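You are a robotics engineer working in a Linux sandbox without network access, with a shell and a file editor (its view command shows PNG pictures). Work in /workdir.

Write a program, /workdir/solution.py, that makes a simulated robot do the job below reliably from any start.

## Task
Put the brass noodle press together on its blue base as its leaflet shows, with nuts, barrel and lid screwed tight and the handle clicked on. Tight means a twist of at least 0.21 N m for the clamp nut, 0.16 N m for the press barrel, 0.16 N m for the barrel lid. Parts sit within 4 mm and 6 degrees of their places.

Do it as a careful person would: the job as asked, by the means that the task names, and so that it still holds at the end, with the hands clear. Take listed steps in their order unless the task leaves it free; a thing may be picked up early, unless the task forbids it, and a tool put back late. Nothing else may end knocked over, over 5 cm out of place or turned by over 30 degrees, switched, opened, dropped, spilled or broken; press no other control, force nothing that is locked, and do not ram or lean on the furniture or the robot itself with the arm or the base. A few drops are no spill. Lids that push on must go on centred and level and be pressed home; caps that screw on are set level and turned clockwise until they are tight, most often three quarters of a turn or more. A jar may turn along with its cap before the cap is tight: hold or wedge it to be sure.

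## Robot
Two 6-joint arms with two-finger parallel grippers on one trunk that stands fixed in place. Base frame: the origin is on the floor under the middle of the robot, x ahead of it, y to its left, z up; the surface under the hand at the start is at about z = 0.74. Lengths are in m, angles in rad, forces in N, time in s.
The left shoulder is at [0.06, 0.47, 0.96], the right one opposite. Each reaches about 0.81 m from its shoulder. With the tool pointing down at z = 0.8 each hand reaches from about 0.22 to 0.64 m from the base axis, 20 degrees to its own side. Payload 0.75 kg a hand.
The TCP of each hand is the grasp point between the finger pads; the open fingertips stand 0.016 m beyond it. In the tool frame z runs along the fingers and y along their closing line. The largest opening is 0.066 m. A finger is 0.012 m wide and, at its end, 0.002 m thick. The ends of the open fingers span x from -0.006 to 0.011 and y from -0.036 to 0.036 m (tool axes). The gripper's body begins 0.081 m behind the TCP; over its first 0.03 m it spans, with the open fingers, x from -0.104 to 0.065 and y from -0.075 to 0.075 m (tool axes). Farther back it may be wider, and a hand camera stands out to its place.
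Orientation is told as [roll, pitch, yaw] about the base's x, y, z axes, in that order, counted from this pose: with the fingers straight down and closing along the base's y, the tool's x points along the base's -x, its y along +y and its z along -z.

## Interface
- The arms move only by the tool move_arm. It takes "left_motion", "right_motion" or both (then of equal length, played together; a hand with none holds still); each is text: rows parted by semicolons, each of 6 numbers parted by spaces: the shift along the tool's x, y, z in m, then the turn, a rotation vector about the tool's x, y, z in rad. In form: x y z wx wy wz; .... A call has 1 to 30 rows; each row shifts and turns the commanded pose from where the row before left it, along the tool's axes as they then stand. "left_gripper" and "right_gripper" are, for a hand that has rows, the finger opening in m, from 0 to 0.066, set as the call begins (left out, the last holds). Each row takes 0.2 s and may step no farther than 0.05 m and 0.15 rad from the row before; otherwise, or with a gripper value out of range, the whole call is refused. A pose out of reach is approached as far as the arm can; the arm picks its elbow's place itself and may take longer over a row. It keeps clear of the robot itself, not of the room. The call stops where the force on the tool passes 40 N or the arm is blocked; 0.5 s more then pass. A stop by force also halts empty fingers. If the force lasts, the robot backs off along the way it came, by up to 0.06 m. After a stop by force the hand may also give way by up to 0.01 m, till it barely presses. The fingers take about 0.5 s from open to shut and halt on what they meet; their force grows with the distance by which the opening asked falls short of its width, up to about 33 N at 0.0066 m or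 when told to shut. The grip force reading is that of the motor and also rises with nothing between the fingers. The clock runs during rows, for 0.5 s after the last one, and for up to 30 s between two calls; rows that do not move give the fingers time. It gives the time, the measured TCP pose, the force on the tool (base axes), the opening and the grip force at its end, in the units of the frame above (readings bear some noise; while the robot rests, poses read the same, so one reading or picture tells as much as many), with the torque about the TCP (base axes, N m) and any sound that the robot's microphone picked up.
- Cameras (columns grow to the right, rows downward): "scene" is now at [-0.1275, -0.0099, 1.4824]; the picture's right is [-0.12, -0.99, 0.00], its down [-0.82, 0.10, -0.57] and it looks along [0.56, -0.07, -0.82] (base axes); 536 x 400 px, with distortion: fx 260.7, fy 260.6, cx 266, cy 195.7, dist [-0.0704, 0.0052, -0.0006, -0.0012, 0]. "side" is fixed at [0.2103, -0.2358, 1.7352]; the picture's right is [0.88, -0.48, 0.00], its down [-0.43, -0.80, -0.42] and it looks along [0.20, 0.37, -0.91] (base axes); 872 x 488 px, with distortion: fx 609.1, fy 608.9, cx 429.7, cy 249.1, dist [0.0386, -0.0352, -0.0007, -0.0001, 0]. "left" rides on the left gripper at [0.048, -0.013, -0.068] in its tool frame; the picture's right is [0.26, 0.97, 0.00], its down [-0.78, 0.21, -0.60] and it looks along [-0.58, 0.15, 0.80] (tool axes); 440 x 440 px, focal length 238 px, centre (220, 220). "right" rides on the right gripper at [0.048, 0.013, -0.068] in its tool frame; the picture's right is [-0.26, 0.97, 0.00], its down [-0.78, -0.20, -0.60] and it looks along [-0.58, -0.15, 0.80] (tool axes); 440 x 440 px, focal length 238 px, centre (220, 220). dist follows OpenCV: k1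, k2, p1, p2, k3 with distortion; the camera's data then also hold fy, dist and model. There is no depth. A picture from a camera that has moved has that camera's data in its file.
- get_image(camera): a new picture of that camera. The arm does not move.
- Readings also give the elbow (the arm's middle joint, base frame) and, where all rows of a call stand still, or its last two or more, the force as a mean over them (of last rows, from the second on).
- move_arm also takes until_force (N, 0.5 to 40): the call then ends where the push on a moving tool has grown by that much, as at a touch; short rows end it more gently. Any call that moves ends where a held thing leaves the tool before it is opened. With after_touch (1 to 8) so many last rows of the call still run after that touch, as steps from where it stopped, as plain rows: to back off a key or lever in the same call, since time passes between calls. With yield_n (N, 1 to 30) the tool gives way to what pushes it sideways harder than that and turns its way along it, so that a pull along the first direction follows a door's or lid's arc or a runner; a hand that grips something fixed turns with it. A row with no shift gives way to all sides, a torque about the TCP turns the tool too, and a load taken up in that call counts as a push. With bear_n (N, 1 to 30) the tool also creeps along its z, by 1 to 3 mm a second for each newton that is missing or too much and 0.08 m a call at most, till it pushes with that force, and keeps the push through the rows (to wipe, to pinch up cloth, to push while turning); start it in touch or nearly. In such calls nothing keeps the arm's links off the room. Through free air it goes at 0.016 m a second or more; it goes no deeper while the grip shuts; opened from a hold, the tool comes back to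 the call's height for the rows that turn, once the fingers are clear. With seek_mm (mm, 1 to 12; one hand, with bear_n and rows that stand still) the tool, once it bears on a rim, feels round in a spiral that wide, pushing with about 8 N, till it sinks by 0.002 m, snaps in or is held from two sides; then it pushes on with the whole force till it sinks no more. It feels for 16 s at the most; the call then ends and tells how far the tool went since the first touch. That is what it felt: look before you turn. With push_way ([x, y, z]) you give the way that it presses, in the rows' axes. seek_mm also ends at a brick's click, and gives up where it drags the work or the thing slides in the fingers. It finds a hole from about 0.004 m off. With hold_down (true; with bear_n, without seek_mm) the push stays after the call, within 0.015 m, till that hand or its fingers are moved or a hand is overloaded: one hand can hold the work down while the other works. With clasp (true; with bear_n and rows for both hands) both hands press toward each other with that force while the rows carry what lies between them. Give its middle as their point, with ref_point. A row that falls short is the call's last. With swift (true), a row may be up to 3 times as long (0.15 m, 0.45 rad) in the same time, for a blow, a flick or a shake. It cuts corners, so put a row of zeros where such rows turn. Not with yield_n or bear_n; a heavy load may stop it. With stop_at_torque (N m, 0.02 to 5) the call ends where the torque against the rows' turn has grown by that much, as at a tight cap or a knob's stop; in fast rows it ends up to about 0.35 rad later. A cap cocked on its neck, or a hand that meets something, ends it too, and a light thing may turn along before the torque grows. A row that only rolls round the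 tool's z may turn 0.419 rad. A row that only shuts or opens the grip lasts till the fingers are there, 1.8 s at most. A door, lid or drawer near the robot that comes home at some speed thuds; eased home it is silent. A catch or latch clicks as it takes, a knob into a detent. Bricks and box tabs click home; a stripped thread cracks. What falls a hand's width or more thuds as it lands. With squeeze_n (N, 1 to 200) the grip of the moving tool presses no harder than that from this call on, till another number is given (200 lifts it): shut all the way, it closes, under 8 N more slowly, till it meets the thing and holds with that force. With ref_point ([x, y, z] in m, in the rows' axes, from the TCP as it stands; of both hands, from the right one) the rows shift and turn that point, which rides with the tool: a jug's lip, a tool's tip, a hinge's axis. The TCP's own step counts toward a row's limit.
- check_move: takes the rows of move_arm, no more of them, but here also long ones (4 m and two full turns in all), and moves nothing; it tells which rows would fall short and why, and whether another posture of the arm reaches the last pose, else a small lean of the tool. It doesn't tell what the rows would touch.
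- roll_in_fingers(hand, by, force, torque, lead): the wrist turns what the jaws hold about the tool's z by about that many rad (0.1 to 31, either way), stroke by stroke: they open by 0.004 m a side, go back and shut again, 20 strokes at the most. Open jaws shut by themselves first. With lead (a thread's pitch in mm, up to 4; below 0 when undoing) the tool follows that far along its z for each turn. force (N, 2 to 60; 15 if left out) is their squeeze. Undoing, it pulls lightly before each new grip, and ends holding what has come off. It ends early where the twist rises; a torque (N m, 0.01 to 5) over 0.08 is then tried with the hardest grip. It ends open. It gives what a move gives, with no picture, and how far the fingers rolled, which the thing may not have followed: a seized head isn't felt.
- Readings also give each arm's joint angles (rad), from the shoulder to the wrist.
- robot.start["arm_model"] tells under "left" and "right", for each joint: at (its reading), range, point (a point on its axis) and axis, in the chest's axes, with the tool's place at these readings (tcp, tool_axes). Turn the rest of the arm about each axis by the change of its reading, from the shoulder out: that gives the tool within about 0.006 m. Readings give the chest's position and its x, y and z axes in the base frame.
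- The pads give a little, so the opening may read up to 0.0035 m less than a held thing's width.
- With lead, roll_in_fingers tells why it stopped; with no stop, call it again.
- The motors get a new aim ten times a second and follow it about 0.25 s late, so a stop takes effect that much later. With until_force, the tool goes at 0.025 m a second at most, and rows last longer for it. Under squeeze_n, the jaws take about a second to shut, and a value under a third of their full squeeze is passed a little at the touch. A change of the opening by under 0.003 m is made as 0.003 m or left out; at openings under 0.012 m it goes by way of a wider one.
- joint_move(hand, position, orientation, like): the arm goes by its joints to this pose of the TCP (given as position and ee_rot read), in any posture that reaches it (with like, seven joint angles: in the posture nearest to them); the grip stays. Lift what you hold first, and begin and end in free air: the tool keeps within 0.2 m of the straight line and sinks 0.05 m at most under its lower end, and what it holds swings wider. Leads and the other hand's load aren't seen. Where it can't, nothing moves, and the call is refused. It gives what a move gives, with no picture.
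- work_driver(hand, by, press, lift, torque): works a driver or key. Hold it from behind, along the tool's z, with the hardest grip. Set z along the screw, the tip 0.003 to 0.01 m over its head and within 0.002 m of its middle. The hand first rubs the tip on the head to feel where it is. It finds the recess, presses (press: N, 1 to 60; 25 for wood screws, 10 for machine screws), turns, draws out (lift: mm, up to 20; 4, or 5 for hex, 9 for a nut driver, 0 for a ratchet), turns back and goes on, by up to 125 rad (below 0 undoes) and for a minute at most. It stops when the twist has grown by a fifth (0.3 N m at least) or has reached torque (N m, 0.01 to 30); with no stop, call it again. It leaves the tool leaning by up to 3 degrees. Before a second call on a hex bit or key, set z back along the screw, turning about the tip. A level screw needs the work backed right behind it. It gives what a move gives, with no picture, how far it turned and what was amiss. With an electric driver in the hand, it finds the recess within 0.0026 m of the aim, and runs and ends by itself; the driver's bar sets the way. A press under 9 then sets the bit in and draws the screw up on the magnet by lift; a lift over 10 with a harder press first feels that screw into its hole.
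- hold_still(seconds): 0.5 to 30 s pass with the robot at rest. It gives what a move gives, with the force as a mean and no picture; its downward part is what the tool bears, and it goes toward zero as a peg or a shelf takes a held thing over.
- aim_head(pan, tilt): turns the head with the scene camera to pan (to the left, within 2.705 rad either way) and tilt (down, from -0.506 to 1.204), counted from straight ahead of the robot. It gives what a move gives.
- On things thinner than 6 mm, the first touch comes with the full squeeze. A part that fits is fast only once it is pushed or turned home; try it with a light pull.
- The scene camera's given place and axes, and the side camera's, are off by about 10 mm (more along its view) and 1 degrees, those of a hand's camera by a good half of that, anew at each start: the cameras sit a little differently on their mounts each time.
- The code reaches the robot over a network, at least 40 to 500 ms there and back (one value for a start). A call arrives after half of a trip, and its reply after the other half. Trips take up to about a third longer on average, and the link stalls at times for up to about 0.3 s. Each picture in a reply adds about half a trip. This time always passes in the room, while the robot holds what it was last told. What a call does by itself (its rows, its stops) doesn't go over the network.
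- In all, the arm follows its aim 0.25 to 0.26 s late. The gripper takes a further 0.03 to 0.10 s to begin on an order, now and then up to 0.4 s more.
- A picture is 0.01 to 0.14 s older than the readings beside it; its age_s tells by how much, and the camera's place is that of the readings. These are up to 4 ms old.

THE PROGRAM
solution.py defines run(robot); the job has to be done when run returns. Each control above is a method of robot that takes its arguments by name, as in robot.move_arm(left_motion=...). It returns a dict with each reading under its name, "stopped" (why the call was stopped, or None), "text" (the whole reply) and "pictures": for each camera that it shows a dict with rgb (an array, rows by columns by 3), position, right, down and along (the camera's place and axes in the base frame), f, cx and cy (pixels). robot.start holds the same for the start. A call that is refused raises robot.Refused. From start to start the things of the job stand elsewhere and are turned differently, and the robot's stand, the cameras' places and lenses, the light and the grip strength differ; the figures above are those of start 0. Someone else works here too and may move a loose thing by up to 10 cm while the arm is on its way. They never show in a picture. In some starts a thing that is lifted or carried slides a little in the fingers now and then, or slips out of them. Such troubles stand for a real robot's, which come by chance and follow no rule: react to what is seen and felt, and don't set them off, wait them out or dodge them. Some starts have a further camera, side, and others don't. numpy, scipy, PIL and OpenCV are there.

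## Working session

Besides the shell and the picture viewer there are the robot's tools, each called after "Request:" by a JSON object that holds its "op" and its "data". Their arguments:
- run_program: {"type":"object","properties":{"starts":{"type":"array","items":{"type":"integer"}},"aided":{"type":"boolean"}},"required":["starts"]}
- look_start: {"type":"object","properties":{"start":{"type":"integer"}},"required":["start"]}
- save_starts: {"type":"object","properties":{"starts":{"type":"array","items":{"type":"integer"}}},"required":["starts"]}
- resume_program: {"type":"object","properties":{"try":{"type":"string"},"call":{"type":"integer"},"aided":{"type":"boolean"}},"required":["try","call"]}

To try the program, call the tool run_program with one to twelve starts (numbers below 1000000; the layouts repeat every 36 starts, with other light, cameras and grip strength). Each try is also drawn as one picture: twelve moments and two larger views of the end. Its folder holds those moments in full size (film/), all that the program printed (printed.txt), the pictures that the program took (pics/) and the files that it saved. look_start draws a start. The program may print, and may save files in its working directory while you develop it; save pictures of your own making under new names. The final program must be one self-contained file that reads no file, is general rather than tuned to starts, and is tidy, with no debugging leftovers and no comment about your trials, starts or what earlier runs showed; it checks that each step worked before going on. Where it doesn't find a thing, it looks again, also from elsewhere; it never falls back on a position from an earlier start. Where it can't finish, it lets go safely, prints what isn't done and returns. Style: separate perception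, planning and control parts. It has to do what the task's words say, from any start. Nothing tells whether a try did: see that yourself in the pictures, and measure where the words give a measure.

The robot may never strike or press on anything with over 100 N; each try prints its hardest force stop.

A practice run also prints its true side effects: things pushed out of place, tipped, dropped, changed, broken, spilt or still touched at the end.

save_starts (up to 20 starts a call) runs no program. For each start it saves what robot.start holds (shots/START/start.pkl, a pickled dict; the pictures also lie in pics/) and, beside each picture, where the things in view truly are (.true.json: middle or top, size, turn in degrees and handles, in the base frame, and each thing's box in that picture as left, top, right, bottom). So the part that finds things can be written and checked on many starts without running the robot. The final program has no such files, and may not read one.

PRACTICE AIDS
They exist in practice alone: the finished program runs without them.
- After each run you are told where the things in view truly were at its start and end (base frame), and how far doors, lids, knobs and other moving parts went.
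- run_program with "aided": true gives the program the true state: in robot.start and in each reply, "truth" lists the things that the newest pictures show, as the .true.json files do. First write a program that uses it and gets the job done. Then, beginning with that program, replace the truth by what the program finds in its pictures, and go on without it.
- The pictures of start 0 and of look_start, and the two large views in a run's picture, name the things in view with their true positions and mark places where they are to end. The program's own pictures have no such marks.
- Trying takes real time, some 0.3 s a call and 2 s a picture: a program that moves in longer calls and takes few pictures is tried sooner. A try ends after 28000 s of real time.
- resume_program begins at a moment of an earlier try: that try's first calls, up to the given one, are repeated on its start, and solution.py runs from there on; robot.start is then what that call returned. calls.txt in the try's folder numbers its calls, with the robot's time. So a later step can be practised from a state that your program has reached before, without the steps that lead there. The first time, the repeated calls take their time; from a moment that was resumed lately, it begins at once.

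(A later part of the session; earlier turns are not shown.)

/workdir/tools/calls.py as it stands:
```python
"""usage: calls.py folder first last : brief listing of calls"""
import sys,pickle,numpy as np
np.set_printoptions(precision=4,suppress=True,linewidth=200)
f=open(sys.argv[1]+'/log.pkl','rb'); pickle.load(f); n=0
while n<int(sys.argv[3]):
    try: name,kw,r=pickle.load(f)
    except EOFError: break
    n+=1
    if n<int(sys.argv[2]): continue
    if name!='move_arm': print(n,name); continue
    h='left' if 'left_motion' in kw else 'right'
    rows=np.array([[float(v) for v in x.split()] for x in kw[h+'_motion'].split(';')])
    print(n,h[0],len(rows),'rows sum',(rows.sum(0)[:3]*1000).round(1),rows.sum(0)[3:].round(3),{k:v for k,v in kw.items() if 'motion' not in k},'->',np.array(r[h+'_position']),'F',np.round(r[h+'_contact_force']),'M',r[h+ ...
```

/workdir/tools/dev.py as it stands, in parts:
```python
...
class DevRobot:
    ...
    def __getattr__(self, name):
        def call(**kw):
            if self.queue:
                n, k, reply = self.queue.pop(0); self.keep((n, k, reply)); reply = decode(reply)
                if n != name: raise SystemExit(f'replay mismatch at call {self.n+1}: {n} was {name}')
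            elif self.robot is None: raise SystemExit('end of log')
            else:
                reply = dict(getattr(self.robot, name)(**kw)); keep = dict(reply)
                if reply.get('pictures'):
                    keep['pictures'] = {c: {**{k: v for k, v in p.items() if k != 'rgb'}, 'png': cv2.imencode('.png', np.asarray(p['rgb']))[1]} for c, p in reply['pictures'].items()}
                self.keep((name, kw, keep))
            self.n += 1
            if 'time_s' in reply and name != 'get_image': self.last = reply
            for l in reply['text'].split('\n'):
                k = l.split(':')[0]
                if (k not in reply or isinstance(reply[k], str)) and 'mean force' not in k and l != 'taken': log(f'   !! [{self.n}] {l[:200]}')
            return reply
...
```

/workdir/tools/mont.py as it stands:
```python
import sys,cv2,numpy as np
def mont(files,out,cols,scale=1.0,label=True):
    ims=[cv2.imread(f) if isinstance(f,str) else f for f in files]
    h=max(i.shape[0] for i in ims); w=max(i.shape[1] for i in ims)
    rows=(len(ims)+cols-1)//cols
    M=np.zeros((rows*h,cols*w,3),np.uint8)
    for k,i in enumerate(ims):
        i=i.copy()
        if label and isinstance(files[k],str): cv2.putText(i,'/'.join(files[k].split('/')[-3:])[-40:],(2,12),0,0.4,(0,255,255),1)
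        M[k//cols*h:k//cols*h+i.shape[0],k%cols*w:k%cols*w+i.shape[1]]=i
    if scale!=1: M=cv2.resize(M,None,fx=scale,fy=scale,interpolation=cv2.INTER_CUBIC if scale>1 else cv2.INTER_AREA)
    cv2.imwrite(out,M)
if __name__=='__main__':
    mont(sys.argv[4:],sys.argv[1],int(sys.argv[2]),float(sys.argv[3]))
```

```bash
cd /workdir && grep -n "TROUBLE\|!!\|SHIFT" runs/020_start116/dev.txt | cut -c1-220
```

```text
104:   !! [211] stops so far: 1, the hardest at 48 N
105:   !! [211] stopped in row 5 (right hand): the force on the tool passed its limit at 48 N (the readings are from after the stop); the commanded pose is now the measured one
106:211     TROUBLE in _turn the hand was stopped in turning the nut 1 w0.0 F[9 6 1] M-0.10 nut 1[-78.1  -0.1  94.9] lean[-0.3  0.4]
107:211    TROUBLE in screw_home the hand was stopped in turning the nut 1 
108:211   TROUBLE in fit the hand was stopped in turning the nut 1 
111:   !! [212] stops so far: 1, the hardest at 48 N
112:   !! [213] stops so far: 1, the hardest at 48 N
113:   !! [214] stops so far: 1, the hardest at 48 N
114:   !! [215] stops so far: 1, the hardest at 48 N
116:   !! [217] stops so far: 1, the hardest at 48 N
122:   !! [219] stops so far: 1, the hardest at 48 N
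124:   !! [221] stops so far: 1, the hardest at 48 N
125:   !! [222] stops so far: 1, the hardest at 48 N
126:   !! [223] stops so far: 1, the hardest at 48 N
127:   !! [224] stops so far: 1, the hardest at 48 N
128:   !! [225] stops so far: 1, the hardest at 48 N
129:   !! [226] stops so far: 1, the hardest at 48 N
130:   !! [227] stops so far: 1, the hardest at 48 N
132:   !! [228] stops so far: 1, the hardest at 48 N
133:   !! [228] stopped in row 3 (right hand): the torque grew by the amount asked; the commanded pose is now the measured one
135:   !! [229] stops so far: 1, the hardest at 48 N
136:   !! [230] stops so far: 1, the hardest at 48 N
138:   !! [231] stops so far: 1, the hardest at 48 N
142:   !! [233] stops so far: 1, the hardest at 48 N
143:   !! [234] stops so far: 1, the hardest at 48 N
144:   !! [235] stops so far: 1, the hardest at 48 N
145:   !! [236] stops so far: 1, the hardest at 48 N
147:   !! [237] stops so far: 1, the hardest at 48 N
149:   !! [238] stops so far: 1, the hardest at 48 N
150:   !! [239] stops so far: 1, the hardest at 48 N
152:   !! [240] stops so far: 1, the hardest at 48 N
154:   !! [242] stops so far: 1, the hardest at 48 N
155:   !! [243] stops so far: 1, the hardest at 48 N
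157:   !! [244] stops so far: 1, the hardest at 48 N
158:   !! [244] stopped in row 2 (right hand): the torque grew by the amount asked; the commanded pose is now the measured one
160:   !! [245] stops so far: 1, the hardest at 48 N
161:   !! [246] stops so far: 1, the hardest at 48 N
163:   !! [247] stops so far: 1, the hardest at 48 N
167:   !! [249] stops so far: 1, the hardest at 48 N
168:   !! [250] stops so far: 1, the hardest at 48 N
169:   !! [251] stops so far: 1, the hardest at 48 N
170:   !! [252] stops so far: 1, the hardest at 48 N
172:   !! [253] stops so far: 1, the hardest at 48 N
173:   !! [253] stopped in row 3 (right hand): the torque grew by the amount asked; the commanded pose is now the measured one
175:   !! [254] stops so far: 1, the hardest at 48 N
176:   !! [255] stops so far: 1, the hardest at 48 N
178:   !! [256] stops so far: 1, the hardest at 48 N
182:   !! [258] stops so far: 1, the hardest at 48 N
187:   !! [259] stops so far: 1, the hardest at 48 N
189:   !! [261] stops so far: 1, the hardest at 48 N
190:   !! [262] stops so far: 1, the hardest at 48 N
191:   !! [263] stops so far: 1, the hardest at 48 N
192:   !! [264] stops so far: 1, the hardest at 48 N
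193:   !! [265] stops so far: 1, the hardest at 48 N
196:   !! [267] stops so far: 1, the hardest at 48 N
199:   !! [269] stops so far: 1, the hardest at 48 N
200:   !! [270] stops so far: 1, the hardest at 48 N
201:   !! [271] stops so far: 1, the hardest at 48 N
203:   !! [273] stops so far: 1, the hardest at 48 N
204:   !! [274] stops so far: 1, the hardest at 48 N
205:   !! [275] stops so far: 1, the hardest at 48 N
206:   !! [276] stops so far: 1, the hardest at 48 N
207:   !! [277] stops so far: 1, the hardest at 48 N
209:   !! [278] stops so far: 1, the hardest at 48 N
212:   !! [279] stops so far: 1, the hardest at 48 N
214:   !! [280] stops so far: 1, the hardest at 48 N
215:   !! [281] stops so far: 1, the hardest at 48 N
218:   !! [282] stops so far: 1, the hardest at 48 N
226:   !! [284] stops so far: 1, the hardest at 48 N
227:   !! [285] stops so far: 1, the hardest at 48 N
228:   !! [286] stops so far: 1, the hardest at 48 N
229:   !! [287] stops so far: 1, the hardest at 48 N
231:   !! [289] stops so far: 1, the hardest at 48 N
232:   !! [290] stops so far: 1, the hardest at 48 N
233:   !! [291] stops so far: 1, the hardest at 48 N
235:   !! [292] stops so far: 1, the hardest at 48 N
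237:   !! [293] stops so far: 1, the hardest at 48 N
238:   !! [294] stops so far: 1, the hardest at 48 N
240:   !! [295] stops so far: 1, the hardest at 48 N
242:   !! [297] stops so far: 1, the hardest at 48 N
243:   !! [298] stops so far: 1, the hardest at 48 N
244:   !! [299] stops so far: 1, the hardest at 48 N
246:   !! [300] stops so far: 1, the hardest at 48 N
248:   !! [301] stops so far: 1, the hardest at 48 N
249:   !! [302] stops so far: 1, the hardest at 48 N
251:   !! [303] stops so far: 1, the hardest at 48 N
253:   !! [305] stops so far: 1, the hardest at 48 N
255:   !! [306] stops so far: 1, the hardest at 48 N
257:   !! [307] stops so far: 1, the hardest at 48 N
258:   !! [308] stops so far: 1, the hardest at 48 N
260:   !! [309] stops so far: 1, the hardest at 48 N
262:   !! [311] stops so far: 1, the hardest at 48 N
263:   !! [312] stops so far: 1, the hardest at 48 N
265:   !! [313] stops so far: 1, the hardest at 48 N
267:   !! [314] stops so far: 1, the hardest at 48 N
268:   !! [315] stops so far: 1, the hardest at 48 N
270:   !! [316] stops so far: 1, the hardest at 48 N
272:   !! [318] stops so far: 1, the hardest at 48 N
273:   !! [319] stops so far: 1, the hardest at 48 N
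275:   !! [320] stops so far: 1, the hardest at 48 N
277:   !! [321] stops so far: 1, the hardest at 48 N
278:   !! [322] stops so far: 1, the hardest at 48 N
280:   !! [323] stops so far: 1, the hardest at 48 N
282:   !! [325] stops so far: 1, the hardest at 48 N
283:   !! [326] stops so far: 1, the hardest at 48 N
284:   !! [327] stops so far: 1, the hardest at 48 N
285:   !! [328] stops so far: 1, the hardest at 48 N
287:   !! [329] stops so far: 1, the hardest at 48 N
289:   !! [330] stops so far: 1, the hardest at 48 N
290:   !! [331] stops so far: 1, the hardest at 48 N
292:   !! [332] stops so far: 1, the hardest at 48 N
294:   !! [334] stops so far: 1, the hardest at 48 N
295:   !! [335] stops so far: 1, the hardest at 48 N
296:   !! [336] stops so far: 1, the hardest at 48 N
298:   !! [337] stops so far: 1, the hardest at 48 N
300:   !! [338] stops so far: 1, the hardest at 48 N
301:   !! [339] stops so far: 1, the hardest at 48 N
303:   !! [340] stops so far: 1, the hardest at 48 N
305:   !! [342] stops so far: 1, the hardest at 48 N
306:   !! [343] stops so far: 1, the hardest at 48 N
307:   !! [344] stops so far: 1, the hardest at 48 N
308:   !! [345] stops so far: 1, the hardest at 48 N
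310:   !! [346] stops so far: 1, the hardest at 48 N
312:   !! [347] stops so far: 1, the hardest at 48 N
313:   !! [348] stops so far: 1, the hardest at 48 N
315:   !! [349] stops so far: 1, the hardest at 48 N
317:   !! [351] stops so far: 1, the hardest at 48 N
318:   !! [352] stops so far: 1, the hardest at 48 N
320:   !! [353] stops so far: 1, the hardest at 48 N
322:   !! [354] stops so far: 1, the hardest at 48 N
323:   !! [355] stops so far: 1, the hardest at 48 N
325:   !! [356] stops so far: 1, the hardest at 48 N
327:   !! [358] stops so far: 1, the hardest at 48 N
329:   !! [359] stops so far: 1, the hardest at 48 N
331:   !! [360] stops so far: 1, the hardest at 48 N
332:   !! [361] stops so far: 1, the hardest at 48 N
334:   !! [362] stops so far: 1, the hardest at 48 N
336:   !! [364] stops so far: 1, the hardest at 48 N
337:   !! [365] stops so far: 1, the hardest at 48 N
339:   !! [366] stops so far: 1, the hardest at 48 N
341:   !! [367] stops so far: 1, the hardest at 48 N
342:   !! [368] stops so far: 1, the hardest at 48 N
344:   !! [369] stops so far: 1, the hardest at 48 N
346:   !! [371] stops so far: 1, the hardest at 48 N
348:   !! [372] stops so far: 1, the hardest at 48 N
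350:   !! [373] stops so far: 1, the hardest at 48 N
351:   !! [374] stops so far: 1, the hardest at 48 N
353:   !! [375] stops so far: 1, the hardest at 48 N
355:   !! [377] stops so far: 1, the hardest at 48 N
357:   !! [378] stops so far: 1, the hardest at 48 N
359:   !! [379] stops so far: 1, the hardest at 48 N
360:   !! [380] stops so far: 1, the hardest at 48 N
362:   !! [381] stops so far: 1, the hardest at 48 N
364:   !! [383] stops so far: 1, the hardest at 48 N
365:   !! [384] stops so far: 1, the hardest at 48 N
366:   !! [385] stops so far: 1, the hardest at 48 N
367:   !! [386] stops so far: 1, the hardest at 48 N
369:   !! [387] stops so far: 1, the hardest at 48 N
371:   !! [388] stops so far: 1, the hardest at 48 N
372:   !! [389] stops so far: 1, the hardest at 48 N
374:   !! [390] stops so far: 1, the hardest at 48 N
376:   !! [392] stops so far: 1, the hardest at 48 N
377:   !! [393] stops so far: 1, the hardest at 48 N
379:   !! [394] stops so far: 1, the hardest at 48 N
381:   !! [395] stops so far: 1, the hardest at 48 N
382:   !! [396] stops so far: 1, the hardest at 48 N
384:   !! [397] stops so far: 1, the hardest at 48 N
386:   !! [399] stops so far: 1, the hardest at 48 N
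387:   !! [400] stops so far: 1, the hardest at 48 N
388:   !! [401] stops so far: 1, the hardest at 48 N
389:   !! [402] stops so far: 1, the hardest at 48 N
391:   !! [403] stops so far: 1, the hardest at 48 N
393:   !! [404] stops so far: 1, the hardest at 48 N
394:   !! [405] stops so far: 1, the hardest at 48 N
396:   !! [406] stops so far: 1, the hardest at 48 N
398:   !! [408] stops so far: 1, the hardest at 48 N
399:   !! [409] stops so far: 1, the hardest at 48 N
400:   !! [410] stops so far: 1, the hardest at 48 N
401:   !! [411] stops so far: 1, the hardest at 48 N
403:   !! [412] stops so far: 1, the hardest at 48 N
405:   !! [413] stops so far: 1, the hardest at 48 N
406:   !! [414] stops so far: 1, the hardest at 48 N
408:   !! [415] stops so far: 1, the hardest at 48 N
410:   !! [417] stops so far: 1, the hardest at 48 N
411:   !! [418] stops so far: 1, the hardest at 48 N
412:   !! [419] stops so far: 1, the hardest at 48 N
413:   !! [420] stops so far: 1, the hardest at 48 N
415:   !! [421] stops so far: 1, the hardest at 48 N
417:   !! [422] stops so far: 1, the hardest at 48 N
418:   !! [423] stops so far: 1, the hardest at 48 N
420:   !! [424] stops so far: 1, the hardest at 48 N
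422:   !! [426] stops so far: 1, the hardest at 48 N
423:   !! [427] stops so far: 1, the hardest at 48 N
424:   !! [428] stops so far: 1, the hardest at 48 N
425:   !! [429] stops so far: 1, the hardest at 48 N
427:   !! [430] stops so far: 1, the hardest at 48 N
428:   !! [430] stopped in row 16 (left hand): the torque grew by the amount asked; the commanded pose is now the measured one
430:   !! [431] stops so far: 1, the hardest at 48 N
431:   !! [432] stops so far: 1, the hardest at 48 N
433:   !! [433] stops so far: 1, the hardest at 48 N
437:   !! [435] stops so far: 1, the hardest at 48 N
438:   !! [436] stops so far: 1, the hardest at 48 N
439:   !! [437] stops so far: 1, the hardest at 48 N
440:   !! [438] stops so far: 1, the hardest at 48 N
442:   !! [439] stops so far: 1, the hardest at 48 N
443:   !! [439] stopped in row 2 (left hand): the torque grew by the amount asked; the commanded pose is now the measured one
445:   !! [440] stops so far: 1, the hardest at 48 N
446:   !! [441] stops so far: 1, the hardest at 48 N
448:   !! [442] stops so far: 1, the hardest at 48 N
452:   !! [444] stops so far: 1, the hardest at 48 N
457:   !! [445] stops so far: 1, the hardest at 48 N
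458:   !! [446] stops so far: 1, the hardest at 48 N
459:   !! [447] stops so far: 1, the hardest at 48 N
460:   !! [448] stops so far: 1, the hardest at 48 N
462:   !! [450] stops so far: 1, the hardest at 48 N
463:   !! [451] stops so far: 1, the hardest at 48 N
464:   !! [452] stops so far: 1, the hardest at 48 N
465:   !! [453] stops so far: 1, the hardest at 48 N
466:   !! [454] stops so far: 1, the hardest at 48 N
467:   !! [455] stops so far: 1, the hardest at 48 N
468:   !! [456] stops so far: 1, the hardest at 48 N
469:   !! [457] stops so far: 1, the hardest at 48 N
472:   !! [459] stops so far: 1, the hardest at 48 N
475:   !! [461] stops so far: 1, the hardest at 48 N
476:   !! [462] stops so far: 1, the hardest at 48 N
478:   !! [464] stops so far: 1, the hardest at 48 N
479:   !! [465] stops so far: 1, the hardest at 48 N
480:   !! [466] stops so far: 1, the hardest at 48 N
481:   !! [467] stops so far: 1, the hardest at 48 N
482:   !! [468] stops so far: 1, the hardest at 48 N
484:   !! [469] stops so far: 1, the hardest at 48 N
487:   !! [470] stops so far: 1, the hardest at 48 N
488:   !! [471] stops so far: 1, the hardest at 48 N
490:   !! [472] stops so far: 1, the hardest at 48 N
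500:   !! [474] stops so far: 1, the hardest at 48 N
501:   !! [475] stops so far: 1, the hardest at 48 N
502:   !! [476] stops so far: 1, the hardest at 48 N
503:   !! [477] stops so far: 1, the hardest at 48 N
505:   !! [479] stops so far: 1, the hardest at 48 N
506:   !! [480] stops so far: 1, the hardest at 48 N
507:   !! [481] stops so far: 1, the hardest at 48 N
508:   !! [482] stops so far: 1, the hardest at 48 N
509:   !! [483] stops so far: 1, the hardest at 48 N
510:   !! [484] stops so far: 1, the hardest at 48 N
511:   !! [485] stops so far: 1, the hardest at 48 N
512:   !! [486] stops so far: 1, the hardest at 48 N
515:   !! [488] stops so far: 1, the hardest at 48 N
517:   !! [490] stops so far: 1, the hardest at 48 N
518:   !! [491] stops so far: 1, the hardest at 48 N
520:   !! [492] stops so far: 1, the hardest at 48 N
521:   !! [493] stops so far: 1, the hardest at 48 N
522:   !! [494] stops so far: 1, the hardest at 48 N
528:   !! [496] stops so far: 1, the hardest at 48 N
529:   !! [497] stops so far: 1, the hardest at 48 N
531:   !! [499] stops so far: 1, the hardest at 48 N
532:   !! [500] stops so far: 1, the hardest at 48 N
533:   !! [501] stops so far: 1, the hardest at 48 N
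534:   !! [502] stops so far: 1, the hardest at 48 N
535:   !! [503] stops so far: 1, the hardest at 48 N
536:   !! [504] stops so far: 1, the hardest at 48 N
537:   !! [505] stops so far: 1, the hardest at 48 N
540:   !! [507] stops so far: 1, the hardest at 48 N
542:   !! [509] stops so far: 1, the hardest at 48 N
543:   !! [510] stops so far: 1, the hardest at 48 N
545:   !! [511] stops so far: 1, the hardest at 48 N
546:   !! [512] stops so far: 1, the hardest at 48 N
547:   !! [513] stops so far: 1, the hardest at 48 N
553:   !! [515] stops so far: 1, the hardest at 48 N
554:   !! [516] stops so far: 1, the hardest at 48 N
555:   !! [517] stops so far: 1, the hardest at 48 N
556:   !! [518] stops so far: 1, the hardest at 48 N
558:   !! [520] stops so far: 1, the hardest at 48 N
559:   !! [521] stops so far: 1, the hardest at 48 N
560:   !! [522] stops so far: 1, the hardest at 48 N
561:   !! [523] stops so far: 1, the hardest at 48 N
562:   !! [524] stops so far: 1, the hardest at 48 N
565:   !! [526] stops so far: 1, the hardest at 48 N
568:   !! [528] stops so far: 1, the hardest at 48 N
569:   !! [529] stops so far: 1, the hardest at 48 N
570:   !! [530] stops so far: 1, the hardest at 48 N
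572:   !! [532] stops so far: 1, the hardest at 48 N
573:   !! [533] stops so far: 1, the hardest at 48 N
574:   !! [534] stops so far: 1, the hardest at 48 N
575:   !! [535] stops so far: 1, the hardest at 48 N
576:   !! [536] stops so far: 1, the hardest at 48 N
578:   !! [537] stops so far: 1, the hardest at 48 N
581:   !! [538] stops so far: 1, the hardest at 48 N
583:   !! [539] stops so far: 1, the hardest at 48 N
584:   !! [540] stops so far: 1, the hardest at 48 N
587:   !! [541] stops so far: 1, the hardest at 48 N
595:   !! [543] stops so far: 1, the hardest at 48 N
596:   !! [544] stops so far: 1, the hardest at 48 N
598:   !! [546] stops so far: 1, the hardest at 48 N
599:   !! [547] stops so far: 1, the hardest at 48 N
600:   !! [548] stops so far: 1, the hardest at 48 N
601:   !! [549] stops so far: 1, the hardest at 48 N
602:   !! [550] stops so far: 1, the hardest at 48 N
604:   !! [551] stops so far: 1, the hardest at 48 N
606:   !! [552] stops so far: 1, the hardest at 48 N
607:   !! [553] stops so far: 1, the hardest at 48 N
609:   !! [554] stops so far: 1, the hardest at 48 N
611:   !! [556] stops so far: 1, the hardest at 48 N
612:   !! [557] stops so far: 1, the hardest at 48 N
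614:   !! [558] stops so far: 1, the hardest at 48 N
616:   !! [559] stops so far: 1, the hardest at 48 N
617:   !! [560] stops so far: 1, the hardest at 48 N
619:   !! [561] stops so far: 1, the hardest at 48 N
621:   !! [563] stops so far: 1, the hardest at 48 N
622:   !! [564] stops so far: 1, the hardest at 48 N
623:   !! [565] stops so far: 1, the hardest at 48 N
624:   !! [566] stops so far: 1, the hardest at 48 N
626:   !! [567] stops so far: 1, the hardest at 48 N
628:   !! [568] stops so far: 1, the hardest at 48 N
629:   !! [569] stops so far: 1, the hardest at 48 N
631:   !! [570] stops so far: 1, the hardest at 48 N
633:   !! [572] stops so far: 1, the hardest at 48 N
634:   !! [573] stops so far: 1, the hardest at 48 N
635:   !! [574] stops so far: 1, the hardest at 48 N
636:   !! [575] stops so far: 1, the hardest at 48 N
638:   !! [576] stops so far: 1, the hardest at 48 N
640:   !! [577] stops so far: 1, the hardest at 48 N
641:   !! [578] stops so far: 1, the hardest at 48 N
643:   !! [579] stops so far: 1, the hardest at 48 N
645:   !! [581] stops so far: 1, the hardest at 48 N
646:   !! [582] stops so far: 1, the hardest at 48 N
647:   !! [583] stops so far: 1, the hardest at 48 N
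648:   !! [584] stops so far: 1, the hardest at 48 N
650:   !! [585] stops so far: 1, the hardest at 48 N
651:   !! [585] stopped in row 18 (right hand): the torque grew by the amount asked; the commanded pose is now the measured one
653:   !! [586] stops so far: 1, the hardest at 48 N
654:   !! [587] stops so far: 1, the hardest at 48 N
656:   !! [588] stops so far: 1, the hardest at 48 N
660:   !! [590] stops so far: 1, the hardest at 48 N
661:   !! [591] stops so far: 1, the hardest at 48 N
662:   !! [592] stops so far: 1, the hardest at 48 N
663:   !! [593] stops so far: 1, the hardest at 48 N
665:   !! [594] stops so far: 1, the hardest at 48 N
666:   !! [594] stopped in row 3 (right hand): the torque grew by the amount asked; the commanded pose is now the measured one
668:   !! [595] stops so far: 1, the hardest at 48 N
669:   !! [596] stops so far: 1, the hardest at 48 N
671:   !! [597] stops so far: 1, the hardest at 48 N
675:   !! [599] stops so far: 1, the hardest at 48 N
680:   !! [600] stops so far: 1, the hardest at 48 N
681:   !! [601] stops so far: 1, the hardest at 48 N
683:   !! [603] stops so far: 1, the hardest at 48 N
684:   !! [604] stops so far: 1, the hardest at 48 N
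685:   !! [605] stops so far: 1, the hardest at 48 N
686:   !! [606] stops so far: 1, the hardest at 48 N
687:   !! [607] stops so far: 1, the hardest at 48 N
690:   !! [609] stops so far: 1, the hardest at 48 N
693:   !! [611] stops so far: 1, the hardest at 48 N
694:   !! [612] stops so far: 1, the hardest at 48 N
695:   !! [613] stops so far: 1, the hardest at 48 N
697:   !! [615] stops so far: 1, the hardest at 48 N
698:   !! [616] stops so far: 1, the hardest at 48 N
699:   !! [617] stops so far: 1, the hardest at 48 N
700:   !! [618] stops so far: 1, the hardest at 48 N
701:   !! [619] stops so far: 1, the hardest at 48 N
703:   !! [620] stops so far: 1, the hardest at 48 N
706:   !! [621] stops so far: 1, the hardest at 48 N
707:   !! [622] stops so far: 1, the hardest at 48 N
709:   !! [623] stops so far: 1, the hardest at 48 N
712:624     TROUBLE in check_seat the plunger sits askew 
713:624    TROUBLE in inspect the plunger sits askew w33.5 F[-1 -1 -5] M0.11 plunger[ -1.4   3.5 112.6] lean[-0.2  0.5]
714:624   TROUBLE in fit the plunger sits askew 
716:   !! [625] stops so far: 1, the hardest at 48 N
717:   !! [626] stops so far: 1, the hardest at 48 N
719:   !! [628] stops so far: 1, the hardest at 48 N
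725:   !! [630] stops so far: 1, the hardest at 48 N
726:   !! [631] stops so far: 1, the hardest at 48 N
728:632     TROUBLE in approach the plunger is not where it was 
729:632    TROUBLE in pick the plunger is not where it was 
730:632   TROUBLE in fit the plunger is not where it was 
732:   !! [633] stops so far: 1, the hardest at 48 N
733:   !! [634] stops so far: 1, the hardest at 48 N
735:   !! [636] stops so far: 1, the hardest at 48 N
741:   !! [638] stops so far: 1, the hardest at 48 N
742:   !! [639] stops so far: 1, the hardest at 48 N
744:   !! [641] stops so far: 1, the hardest at 48 N
745:   !! [642] stops so far: 1, the hardest at 48 N
746:   !! [643] stops so far: 1, the hardest at 48 N
747:   !! [644] stops so far: 1, the hardest at 48 N
748:   !! [645] stops so far: 1, the hardest at 48 N
749:   !! [646] stops so far: 1, the hardest at 48 N
750:   !! [647] stops so far: 1, the hardest at 48 N
751:   !! [648] stops so far: 1, the hardest at 48 N
754:   !! [650] stops so far: 1, the hardest at 48 N
757:   !! [652] stops so far: 1, the hardest at 48 N
758:   !! [653] stops so far: 1, the hardest at 48 N
760:   !! [655] stops so far: 1, the hardest at 48 N
761:   !! [656] stops so far: 1, the hardest at 48 N
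762:   !! [657] stops so far: 1, the hardest at 48 N
763:   !! [658] stops so far: 1, the hardest at 48 N
764:   !! [659] stops so far: 1, the hardest at 48 N
766:   !! [660] stops so far: 1, the hardest at 48 N
769:   !! [662] stops so far: 1, the hardest at 48 N
770:   !! [663] stops so far: 1, the hardest at 48 N
771:   !! [664] stops so far: 1, the hardest at 48 N
772:   !! [665] stops so far: 1, the hardest at 48 N
773:   !! [666] stops so far: 1, the hardest at 48 N
774:   !! [667] stops so far: 1, the hardest at 48 N
775:   !! [668] stops so far: 1, the hardest at 48 N
776:   !! [669] stops so far: 1, the hardest at 48 N
780:   !! [670] stops so far: 1, the hardest at 48 N
781:   !! [671] stops so far: 1, the hardest at 48 N
783:   !! [672] stops so far: 1, the hardest at 48 N
793:   !! [674] stops so far: 1, the hardest at 48 N
794:   !! [675] stops so far: 1, the hardest at 48 N
796:   !! [677] stops so far: 1, the hardest at 48 N
797:   !! [678] stops so far: 1, the hardest at 48 N
798:   !! [679] stops so far: 1, the hardest at 48 N
799:   !! [680] stops so far: 1, the hardest at 48 N
800:   !! [681] stops so far: 1, the hardest at 48 N
801:   !! [682] stops so far: 1, the hardest at 48 N
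804:   !! [684] stops so far: 1, the hardest at 48 N
805:   !! [685] stops so far: 1, the hardest at 48 N
808:   !! [687] stops so far: 1, the hardest at 48 N
810:   !! [689] stops so far: 1, the hardest at 48 N
811:   !! [690] stops so far: 1, the hardest at 48 N
812:   !! [691] stops so far: 1, the hardest at 48 N
815:   !! [692] stops so far: 1, the hardest at 48 N
817:   !! [694] stops so far: 1, the hardest at 48 N
820:   !! [695] stops so far: 1, the hardest at 48 N
821:   !! [696] stops so far: 1, the hardest at 48 N
822:   !! [697] stops so far: 1, the hardest at 48 N
824:   !! [699] stops so far: 1, the hardest at 48 N
825:   !! [700] stops so far: 1, the hardest at 48 N
826:   !! [701] stops so far: 1, the hardest at 48 N
827:   !! [702] stops so far: 1, the hardest at 48 N
828:   !! [703] stops so far: 1, the hardest at 48 N
830:   !! [704] stops so far: 1, the hardest at 48 N
833:   !! [705] stops so far: 1, the hardest at 48 N
835:   !! [706] stops so far: 1, the hardest at 48 N
836:   !! [707] stops so far: 1, the hardest at 48 N
839:   !! [708] stops so far: 1, the hardest at 48 N
847:   !! [710] stops so far: 1, the hardest at 48 N
849:   !! [712] stops so far: 1, the hardest at 48 N
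850:   !! [713] stops so far: 1, the hardest at 48 N
851:   !! [714] stops so far: 1, the hardest at 48 N
852:   !! [715] stops so far: 1, the hardest at 48 N
854:   !! [716] stops so far: 1, the hardest at 48 N
856:   !! [717] stops so far: 1, the hardest at 48 N
857:   !! [718] stops so far: 1, the hardest at 48 N
859:   !! [719] stops so far: 1, the hardest at 48 N
861:   !! [721] stops so far: 1, the hardest at 48 N
862:   !! [722] stops so far: 1, the hardest at 48 N
864:   !! [723] stops so far: 1, the hardest at 48 N
866:   !! [724] stops so far: 1, the hardest at 48 N
867:   !! [725] stops so far: 1, the hardest at 48 N
869:   !! [726] stops so far: 1, the hardest at 48 N
871:   !! [728] stops so far: 1, the hardest at 48 N
872:   !! [729] stops so far: 1, the hardest at 48 N
873:   !! [730] stops so far: 1, the hardest at 48 N
874:   !! [731] stops so far: 1, the hardest at 48 N
876:   !! [732] stops so far: 1, the hardest at 48 N
878:   !! [733] stops so far: 1, the hardest at 48 N
879:   !! [734] stops so far: 1, the hardest at 48 N
881:   !! [735] stops so far: 1, the hardest at 48 N
883:   !! [737] stops so far: 1, the hardest at 48 N
884:   !! [738] stops so far: 1, the hardest at 48 N
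886:   !! [739] stops so far: 1, the hardest at 48 N
888:   !! [740] stops so far: 1, the hardest at 48 N
889:   !! [741] stops so far: 1, the hardest at 48 N
891:   !! [742] stops so far: 1, the hardest at 48 N
893:   !! [744] stops so far: 1, the hardest at 48 N
895:   !! [745] stops so far: 1, the hardest at 48 N
896:   !! [745] stopped in row 20 (right hand): the torque grew by the amount asked; the commanded pose is now the measured one
898:   !! [746] stops so far: 1, the hardest at 48 N
899:   !! [747] stops so far: 1, the hardest at 48 N
901:   !! [748] stops so far: 1, the hardest at 48 N
905:   !! [750] stops so far: 1, the hardest at 48 N
906:   !! [751] stops so far: 1, the hardest at 48 N
907:   !! [752] stops so far: 1, the hardest at 48 N
908:   !! [753] stops so far: 1, the hardest at 48 N
910:   !! [754] stops so far: 1, the hardest at 48 N
911:   !! [754] stopped in row 3 (right hand): the torque grew by the amount asked; the commanded pose is now the measured one
913:   !! [755] stops so far: 1, the hardest at 48 N
914:   !! [756] stops so far: 1, the hardest at 48 N
916:   !! [757] stops so far: 1, the hardest at 48 N
920:   !! [759] stops so far: 1, the hardest at 48 N
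925:   !! [760] stops so far: 1, the hardest at 48 N
926:   !! [761] stops so far: 1, the hardest at 48 N
928:   !! [763] stops so far: 1, the hardest at 48 N
929:   !! [764] stops so far: 1, the hardest at 48 N
930:   !! [765] stops so far: 1, the hardest at 48 N
931:   !! [766] stops so far: 1, the hardest at 48 N
932:   !! [767] stops so far: 1, the hardest at 48 N
933:   !! [768] stops so far: 1, the hardest at 48 N
934:   !! [769] stops so far: 1, the hardest at 48 N
937:   !! [771] stops so far: 1, the hardest at 48 N
938:   !! [772] stops so far: 1, the hardest at 48 N
939:   !! [773] stops so far: 1, the hardest at 48 N
942:   !! [775] stops so far: 1, the hardest at 48 N
943:   !! [776] stops so far: 1, the hardest at 48 N
945:   !! [778] stops so far: 1, the hardest at 48 N
946:   !! [779] stops so far: 1, the hardest at 48 N
947:   !! [780] stops so far: 1, the hardest at 48 N
948:   !! [781] stops so far: 1, the hardest at 48 N
949:   !! [782] stops so far: 1, the hardest at 48 N
951:   !! [783] stops so far: 1, the hardest at 48 N
954:   !! [784] stops so far: 1, the hardest at 48 N
955:   !! [785] stops so far: 1, the hardest at 48 N
956:   !! [786] stops so far: 1, the hardest at 48 N
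957:   !! [787] heard: snap
958:   !! [787] stops so far: 1, the hardest at 48 N
961:   !! [788] stops so far: 1, the hardest at 48 N
962:   !! [789] stops so far: 1, the hardest at 48 N
964:   !! [790] stops so far: 1, the hardest at 48 N
970:   !! [792] stops so far: 1, the hardest at 48 N
971:   !! [793] stops so far: 1, the hardest at 48 N
```

```bash
cd /workdir && sed -i "s/and 'mean force' not in k and l != 'taken'/and 'mean force' not in k and l != 'taken' and 'stops so far' not in k/" tools/dev.py && sed -i '/stops so far/d' runs/020_start116/dev.txt && cat > tools/seg.sh <<'EOF'
#!/bin/bash
# seg.sh folder first last : dev.txt lines between two call numbers
awk -v a=$2 -v b=$3 '{ if ($1 ~ /^[0-9]+$/) n=$1+0; if (n>=a && n<=b) print }' /workdir/runs/$1/dev.txt | grep -v "stops so far" | cut -c1-${4:-190}
EOF
chmod +x tools/seg.sh; tools/seg.sh 020_start116 185 235; python3 tools/calls.py runs/020_start116 204 213 | cut -c1-260
```

```text
187 t409   _turn right nut 1 5.76 
189 t424    let_go right w28.9 F[13  9 -1] M0.15
      turned 340 
194        look r 0.1deg 0.2mm ba:0.71 di:0.84 br:0.61 nu1:0.59 nu2:0.76 li:0.74 ha:0.65
198 t442   _turn right nut 1 5.76 
200 t457    let_go right w27.0 F[8 6 0] M0.14
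      turned 340 
205        look r 0.1deg 0.2mm ba:0.71 di:0.88 br:0.61 nu1:0.58 nu2:0.75 li:0.73 ha:0.66
209 t475   _turn right nut 1 5.76 
   !! [211] stopped in row 5 (right hand): the force on the tool passed its limit at 48 N (the readings are from after the stop); the commanded pose is now the measured one
211     TROUBLE in _turn the hand was stopped in turning the nut 1 w0.0 F[9 6 1] M-0.10 nut 1[-78.1  -0.1  94.9] lean[-0.3  0.4]
211    TROUBLE in screw_home the hand was stopped in turning the nut 1 
211   TROUBLE in fit the hand was stopped in turning the nut 1 
211 t485 clear_hands 
211 t485  let_go right w0.0 F[9 6 1] M-0.10
216        look r 0.9deg 3.8mm ba:0.55(1.9mm 0.4deg) di:0.27 br:0.62 nu1:0.44 nu2:0.74 di:0.67 ba:0.60 pl:0.59 li:0.77
218        look r 0.5deg 1.9mm ba:0.70 di:0.66 br:0.67 nu1:0.49 ba:0.70 pl:0.54 ha:0.58
218 t495 fit nut 1 
218 t495  find_missing 
218 t495  screw_home nut 1 
218 t495   approach move(nut 1 right c0.3 tilt0) 0.021 
220        look r 0.3deg 0.9mm ba:0.74 di:0.75 br:0.50 nu1:0.39 nu2:0.65 li:0.74 ha:0.56
227 t507   _turn right nut 1 4.887 
   !! [228] stopped in row 3 (right hand): the torque grew by the amount asked; the commanded pose is now the measured one
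228 t508    let_go right w27.8 F[1 0 1] M-0.13
      turned 6 RESISTED
232        look r 0.1deg 0.4mm ba:0.77 di:0.76 br:0.57 nu1:0.43 nu2:0.69 li:0.75 ha:0.66
232 t511   check_seat nut 1 
      seat -0.01 nut 1[-78.   -0.4  94.7] lean[ 0.7 -0. ] 0.43
204 r 24 rows sum [ 4.3  9.1 -3.1] [ 0.    -0.006 -2.598] {} -> [ 0.5006 -0.1334  0.8581] F [-1.  0. -3.] M -0.09 w 0.044 q   
205 get_image
206 r 1 rows sum [-0.2 -5.7 -0. ] [ 0.004  0.007 -0.011] {} -> [ 0.5007 -0.133   0.8595] F [-6. -5. -3.] M -0.08 w 0.044 q   
207 r 1 rows sum [-1.2 -0.5 10. ] [-0.    -0.01  -0.003] {} -> [ 0.5024 -0.1302  0.8573] F [4. 1. 0.] M -0.08 w 0.044 q   
208 r 1 rows sum [ 2.8  2.  -5. ] [-0.     0.004  0.002] {} -> [ 0.5015 -0.1304  0.8608] F [-10.  -7.  -1.] M -0.12 w 0.044 q   
209 r 3 rows sum [0. 0. 0.] [0. 0. 0.] {'right_gripper': 0.0} -> [ 0.5019 -0.1311  0.8609] F [-10.  -8.   0.] M -0.16 w 0.0286 q   
210 r 30 rows sum [  1.5 -13.3   3.1] [-0.002 -0.022  3.276] {'stop_at_torque': 0.3} -> [ 0.507  -0.1293  0.8602] F [8. 7. 5.] M 0.18 w 0.027 q   
211 r 23 rows sum [ 3.3 -8.6 -3.1] [-0.001 -0.007  2.492] {'stop_at_torque': 0.3} -> [ 0.5159 -0.1335  0.8644] F [9. 6. 1.] M -0.1 w 0.0 q  stopped in row 5 (right hand): the force on the tool passed its limit at 48 N (the readings are from after the stop); th
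212 r 1 rows sum [0. 0. 0.] [0. 0. 0.] {} -> [ 0.5159 -0.1335  0.8643] F [9. 5. 1.] M -0.09 w 0.0 q   
213 r 3 rows sum [0. 0. 0.] [0. 0. 0.] {'right_gripper': 0.044} -> [ 0.5097 -0.1311  0.8633] F [6. 5. 2.] M -0.1 w 0.0435 q   
```

```bash
cd /workdir && python3 tools/mont.py v/m.png 4 0.9 runs/020_start143/ov{1032,1038,1051,1054,1056,1058,1072,1083}.jpg
```

```text
(no output)
```

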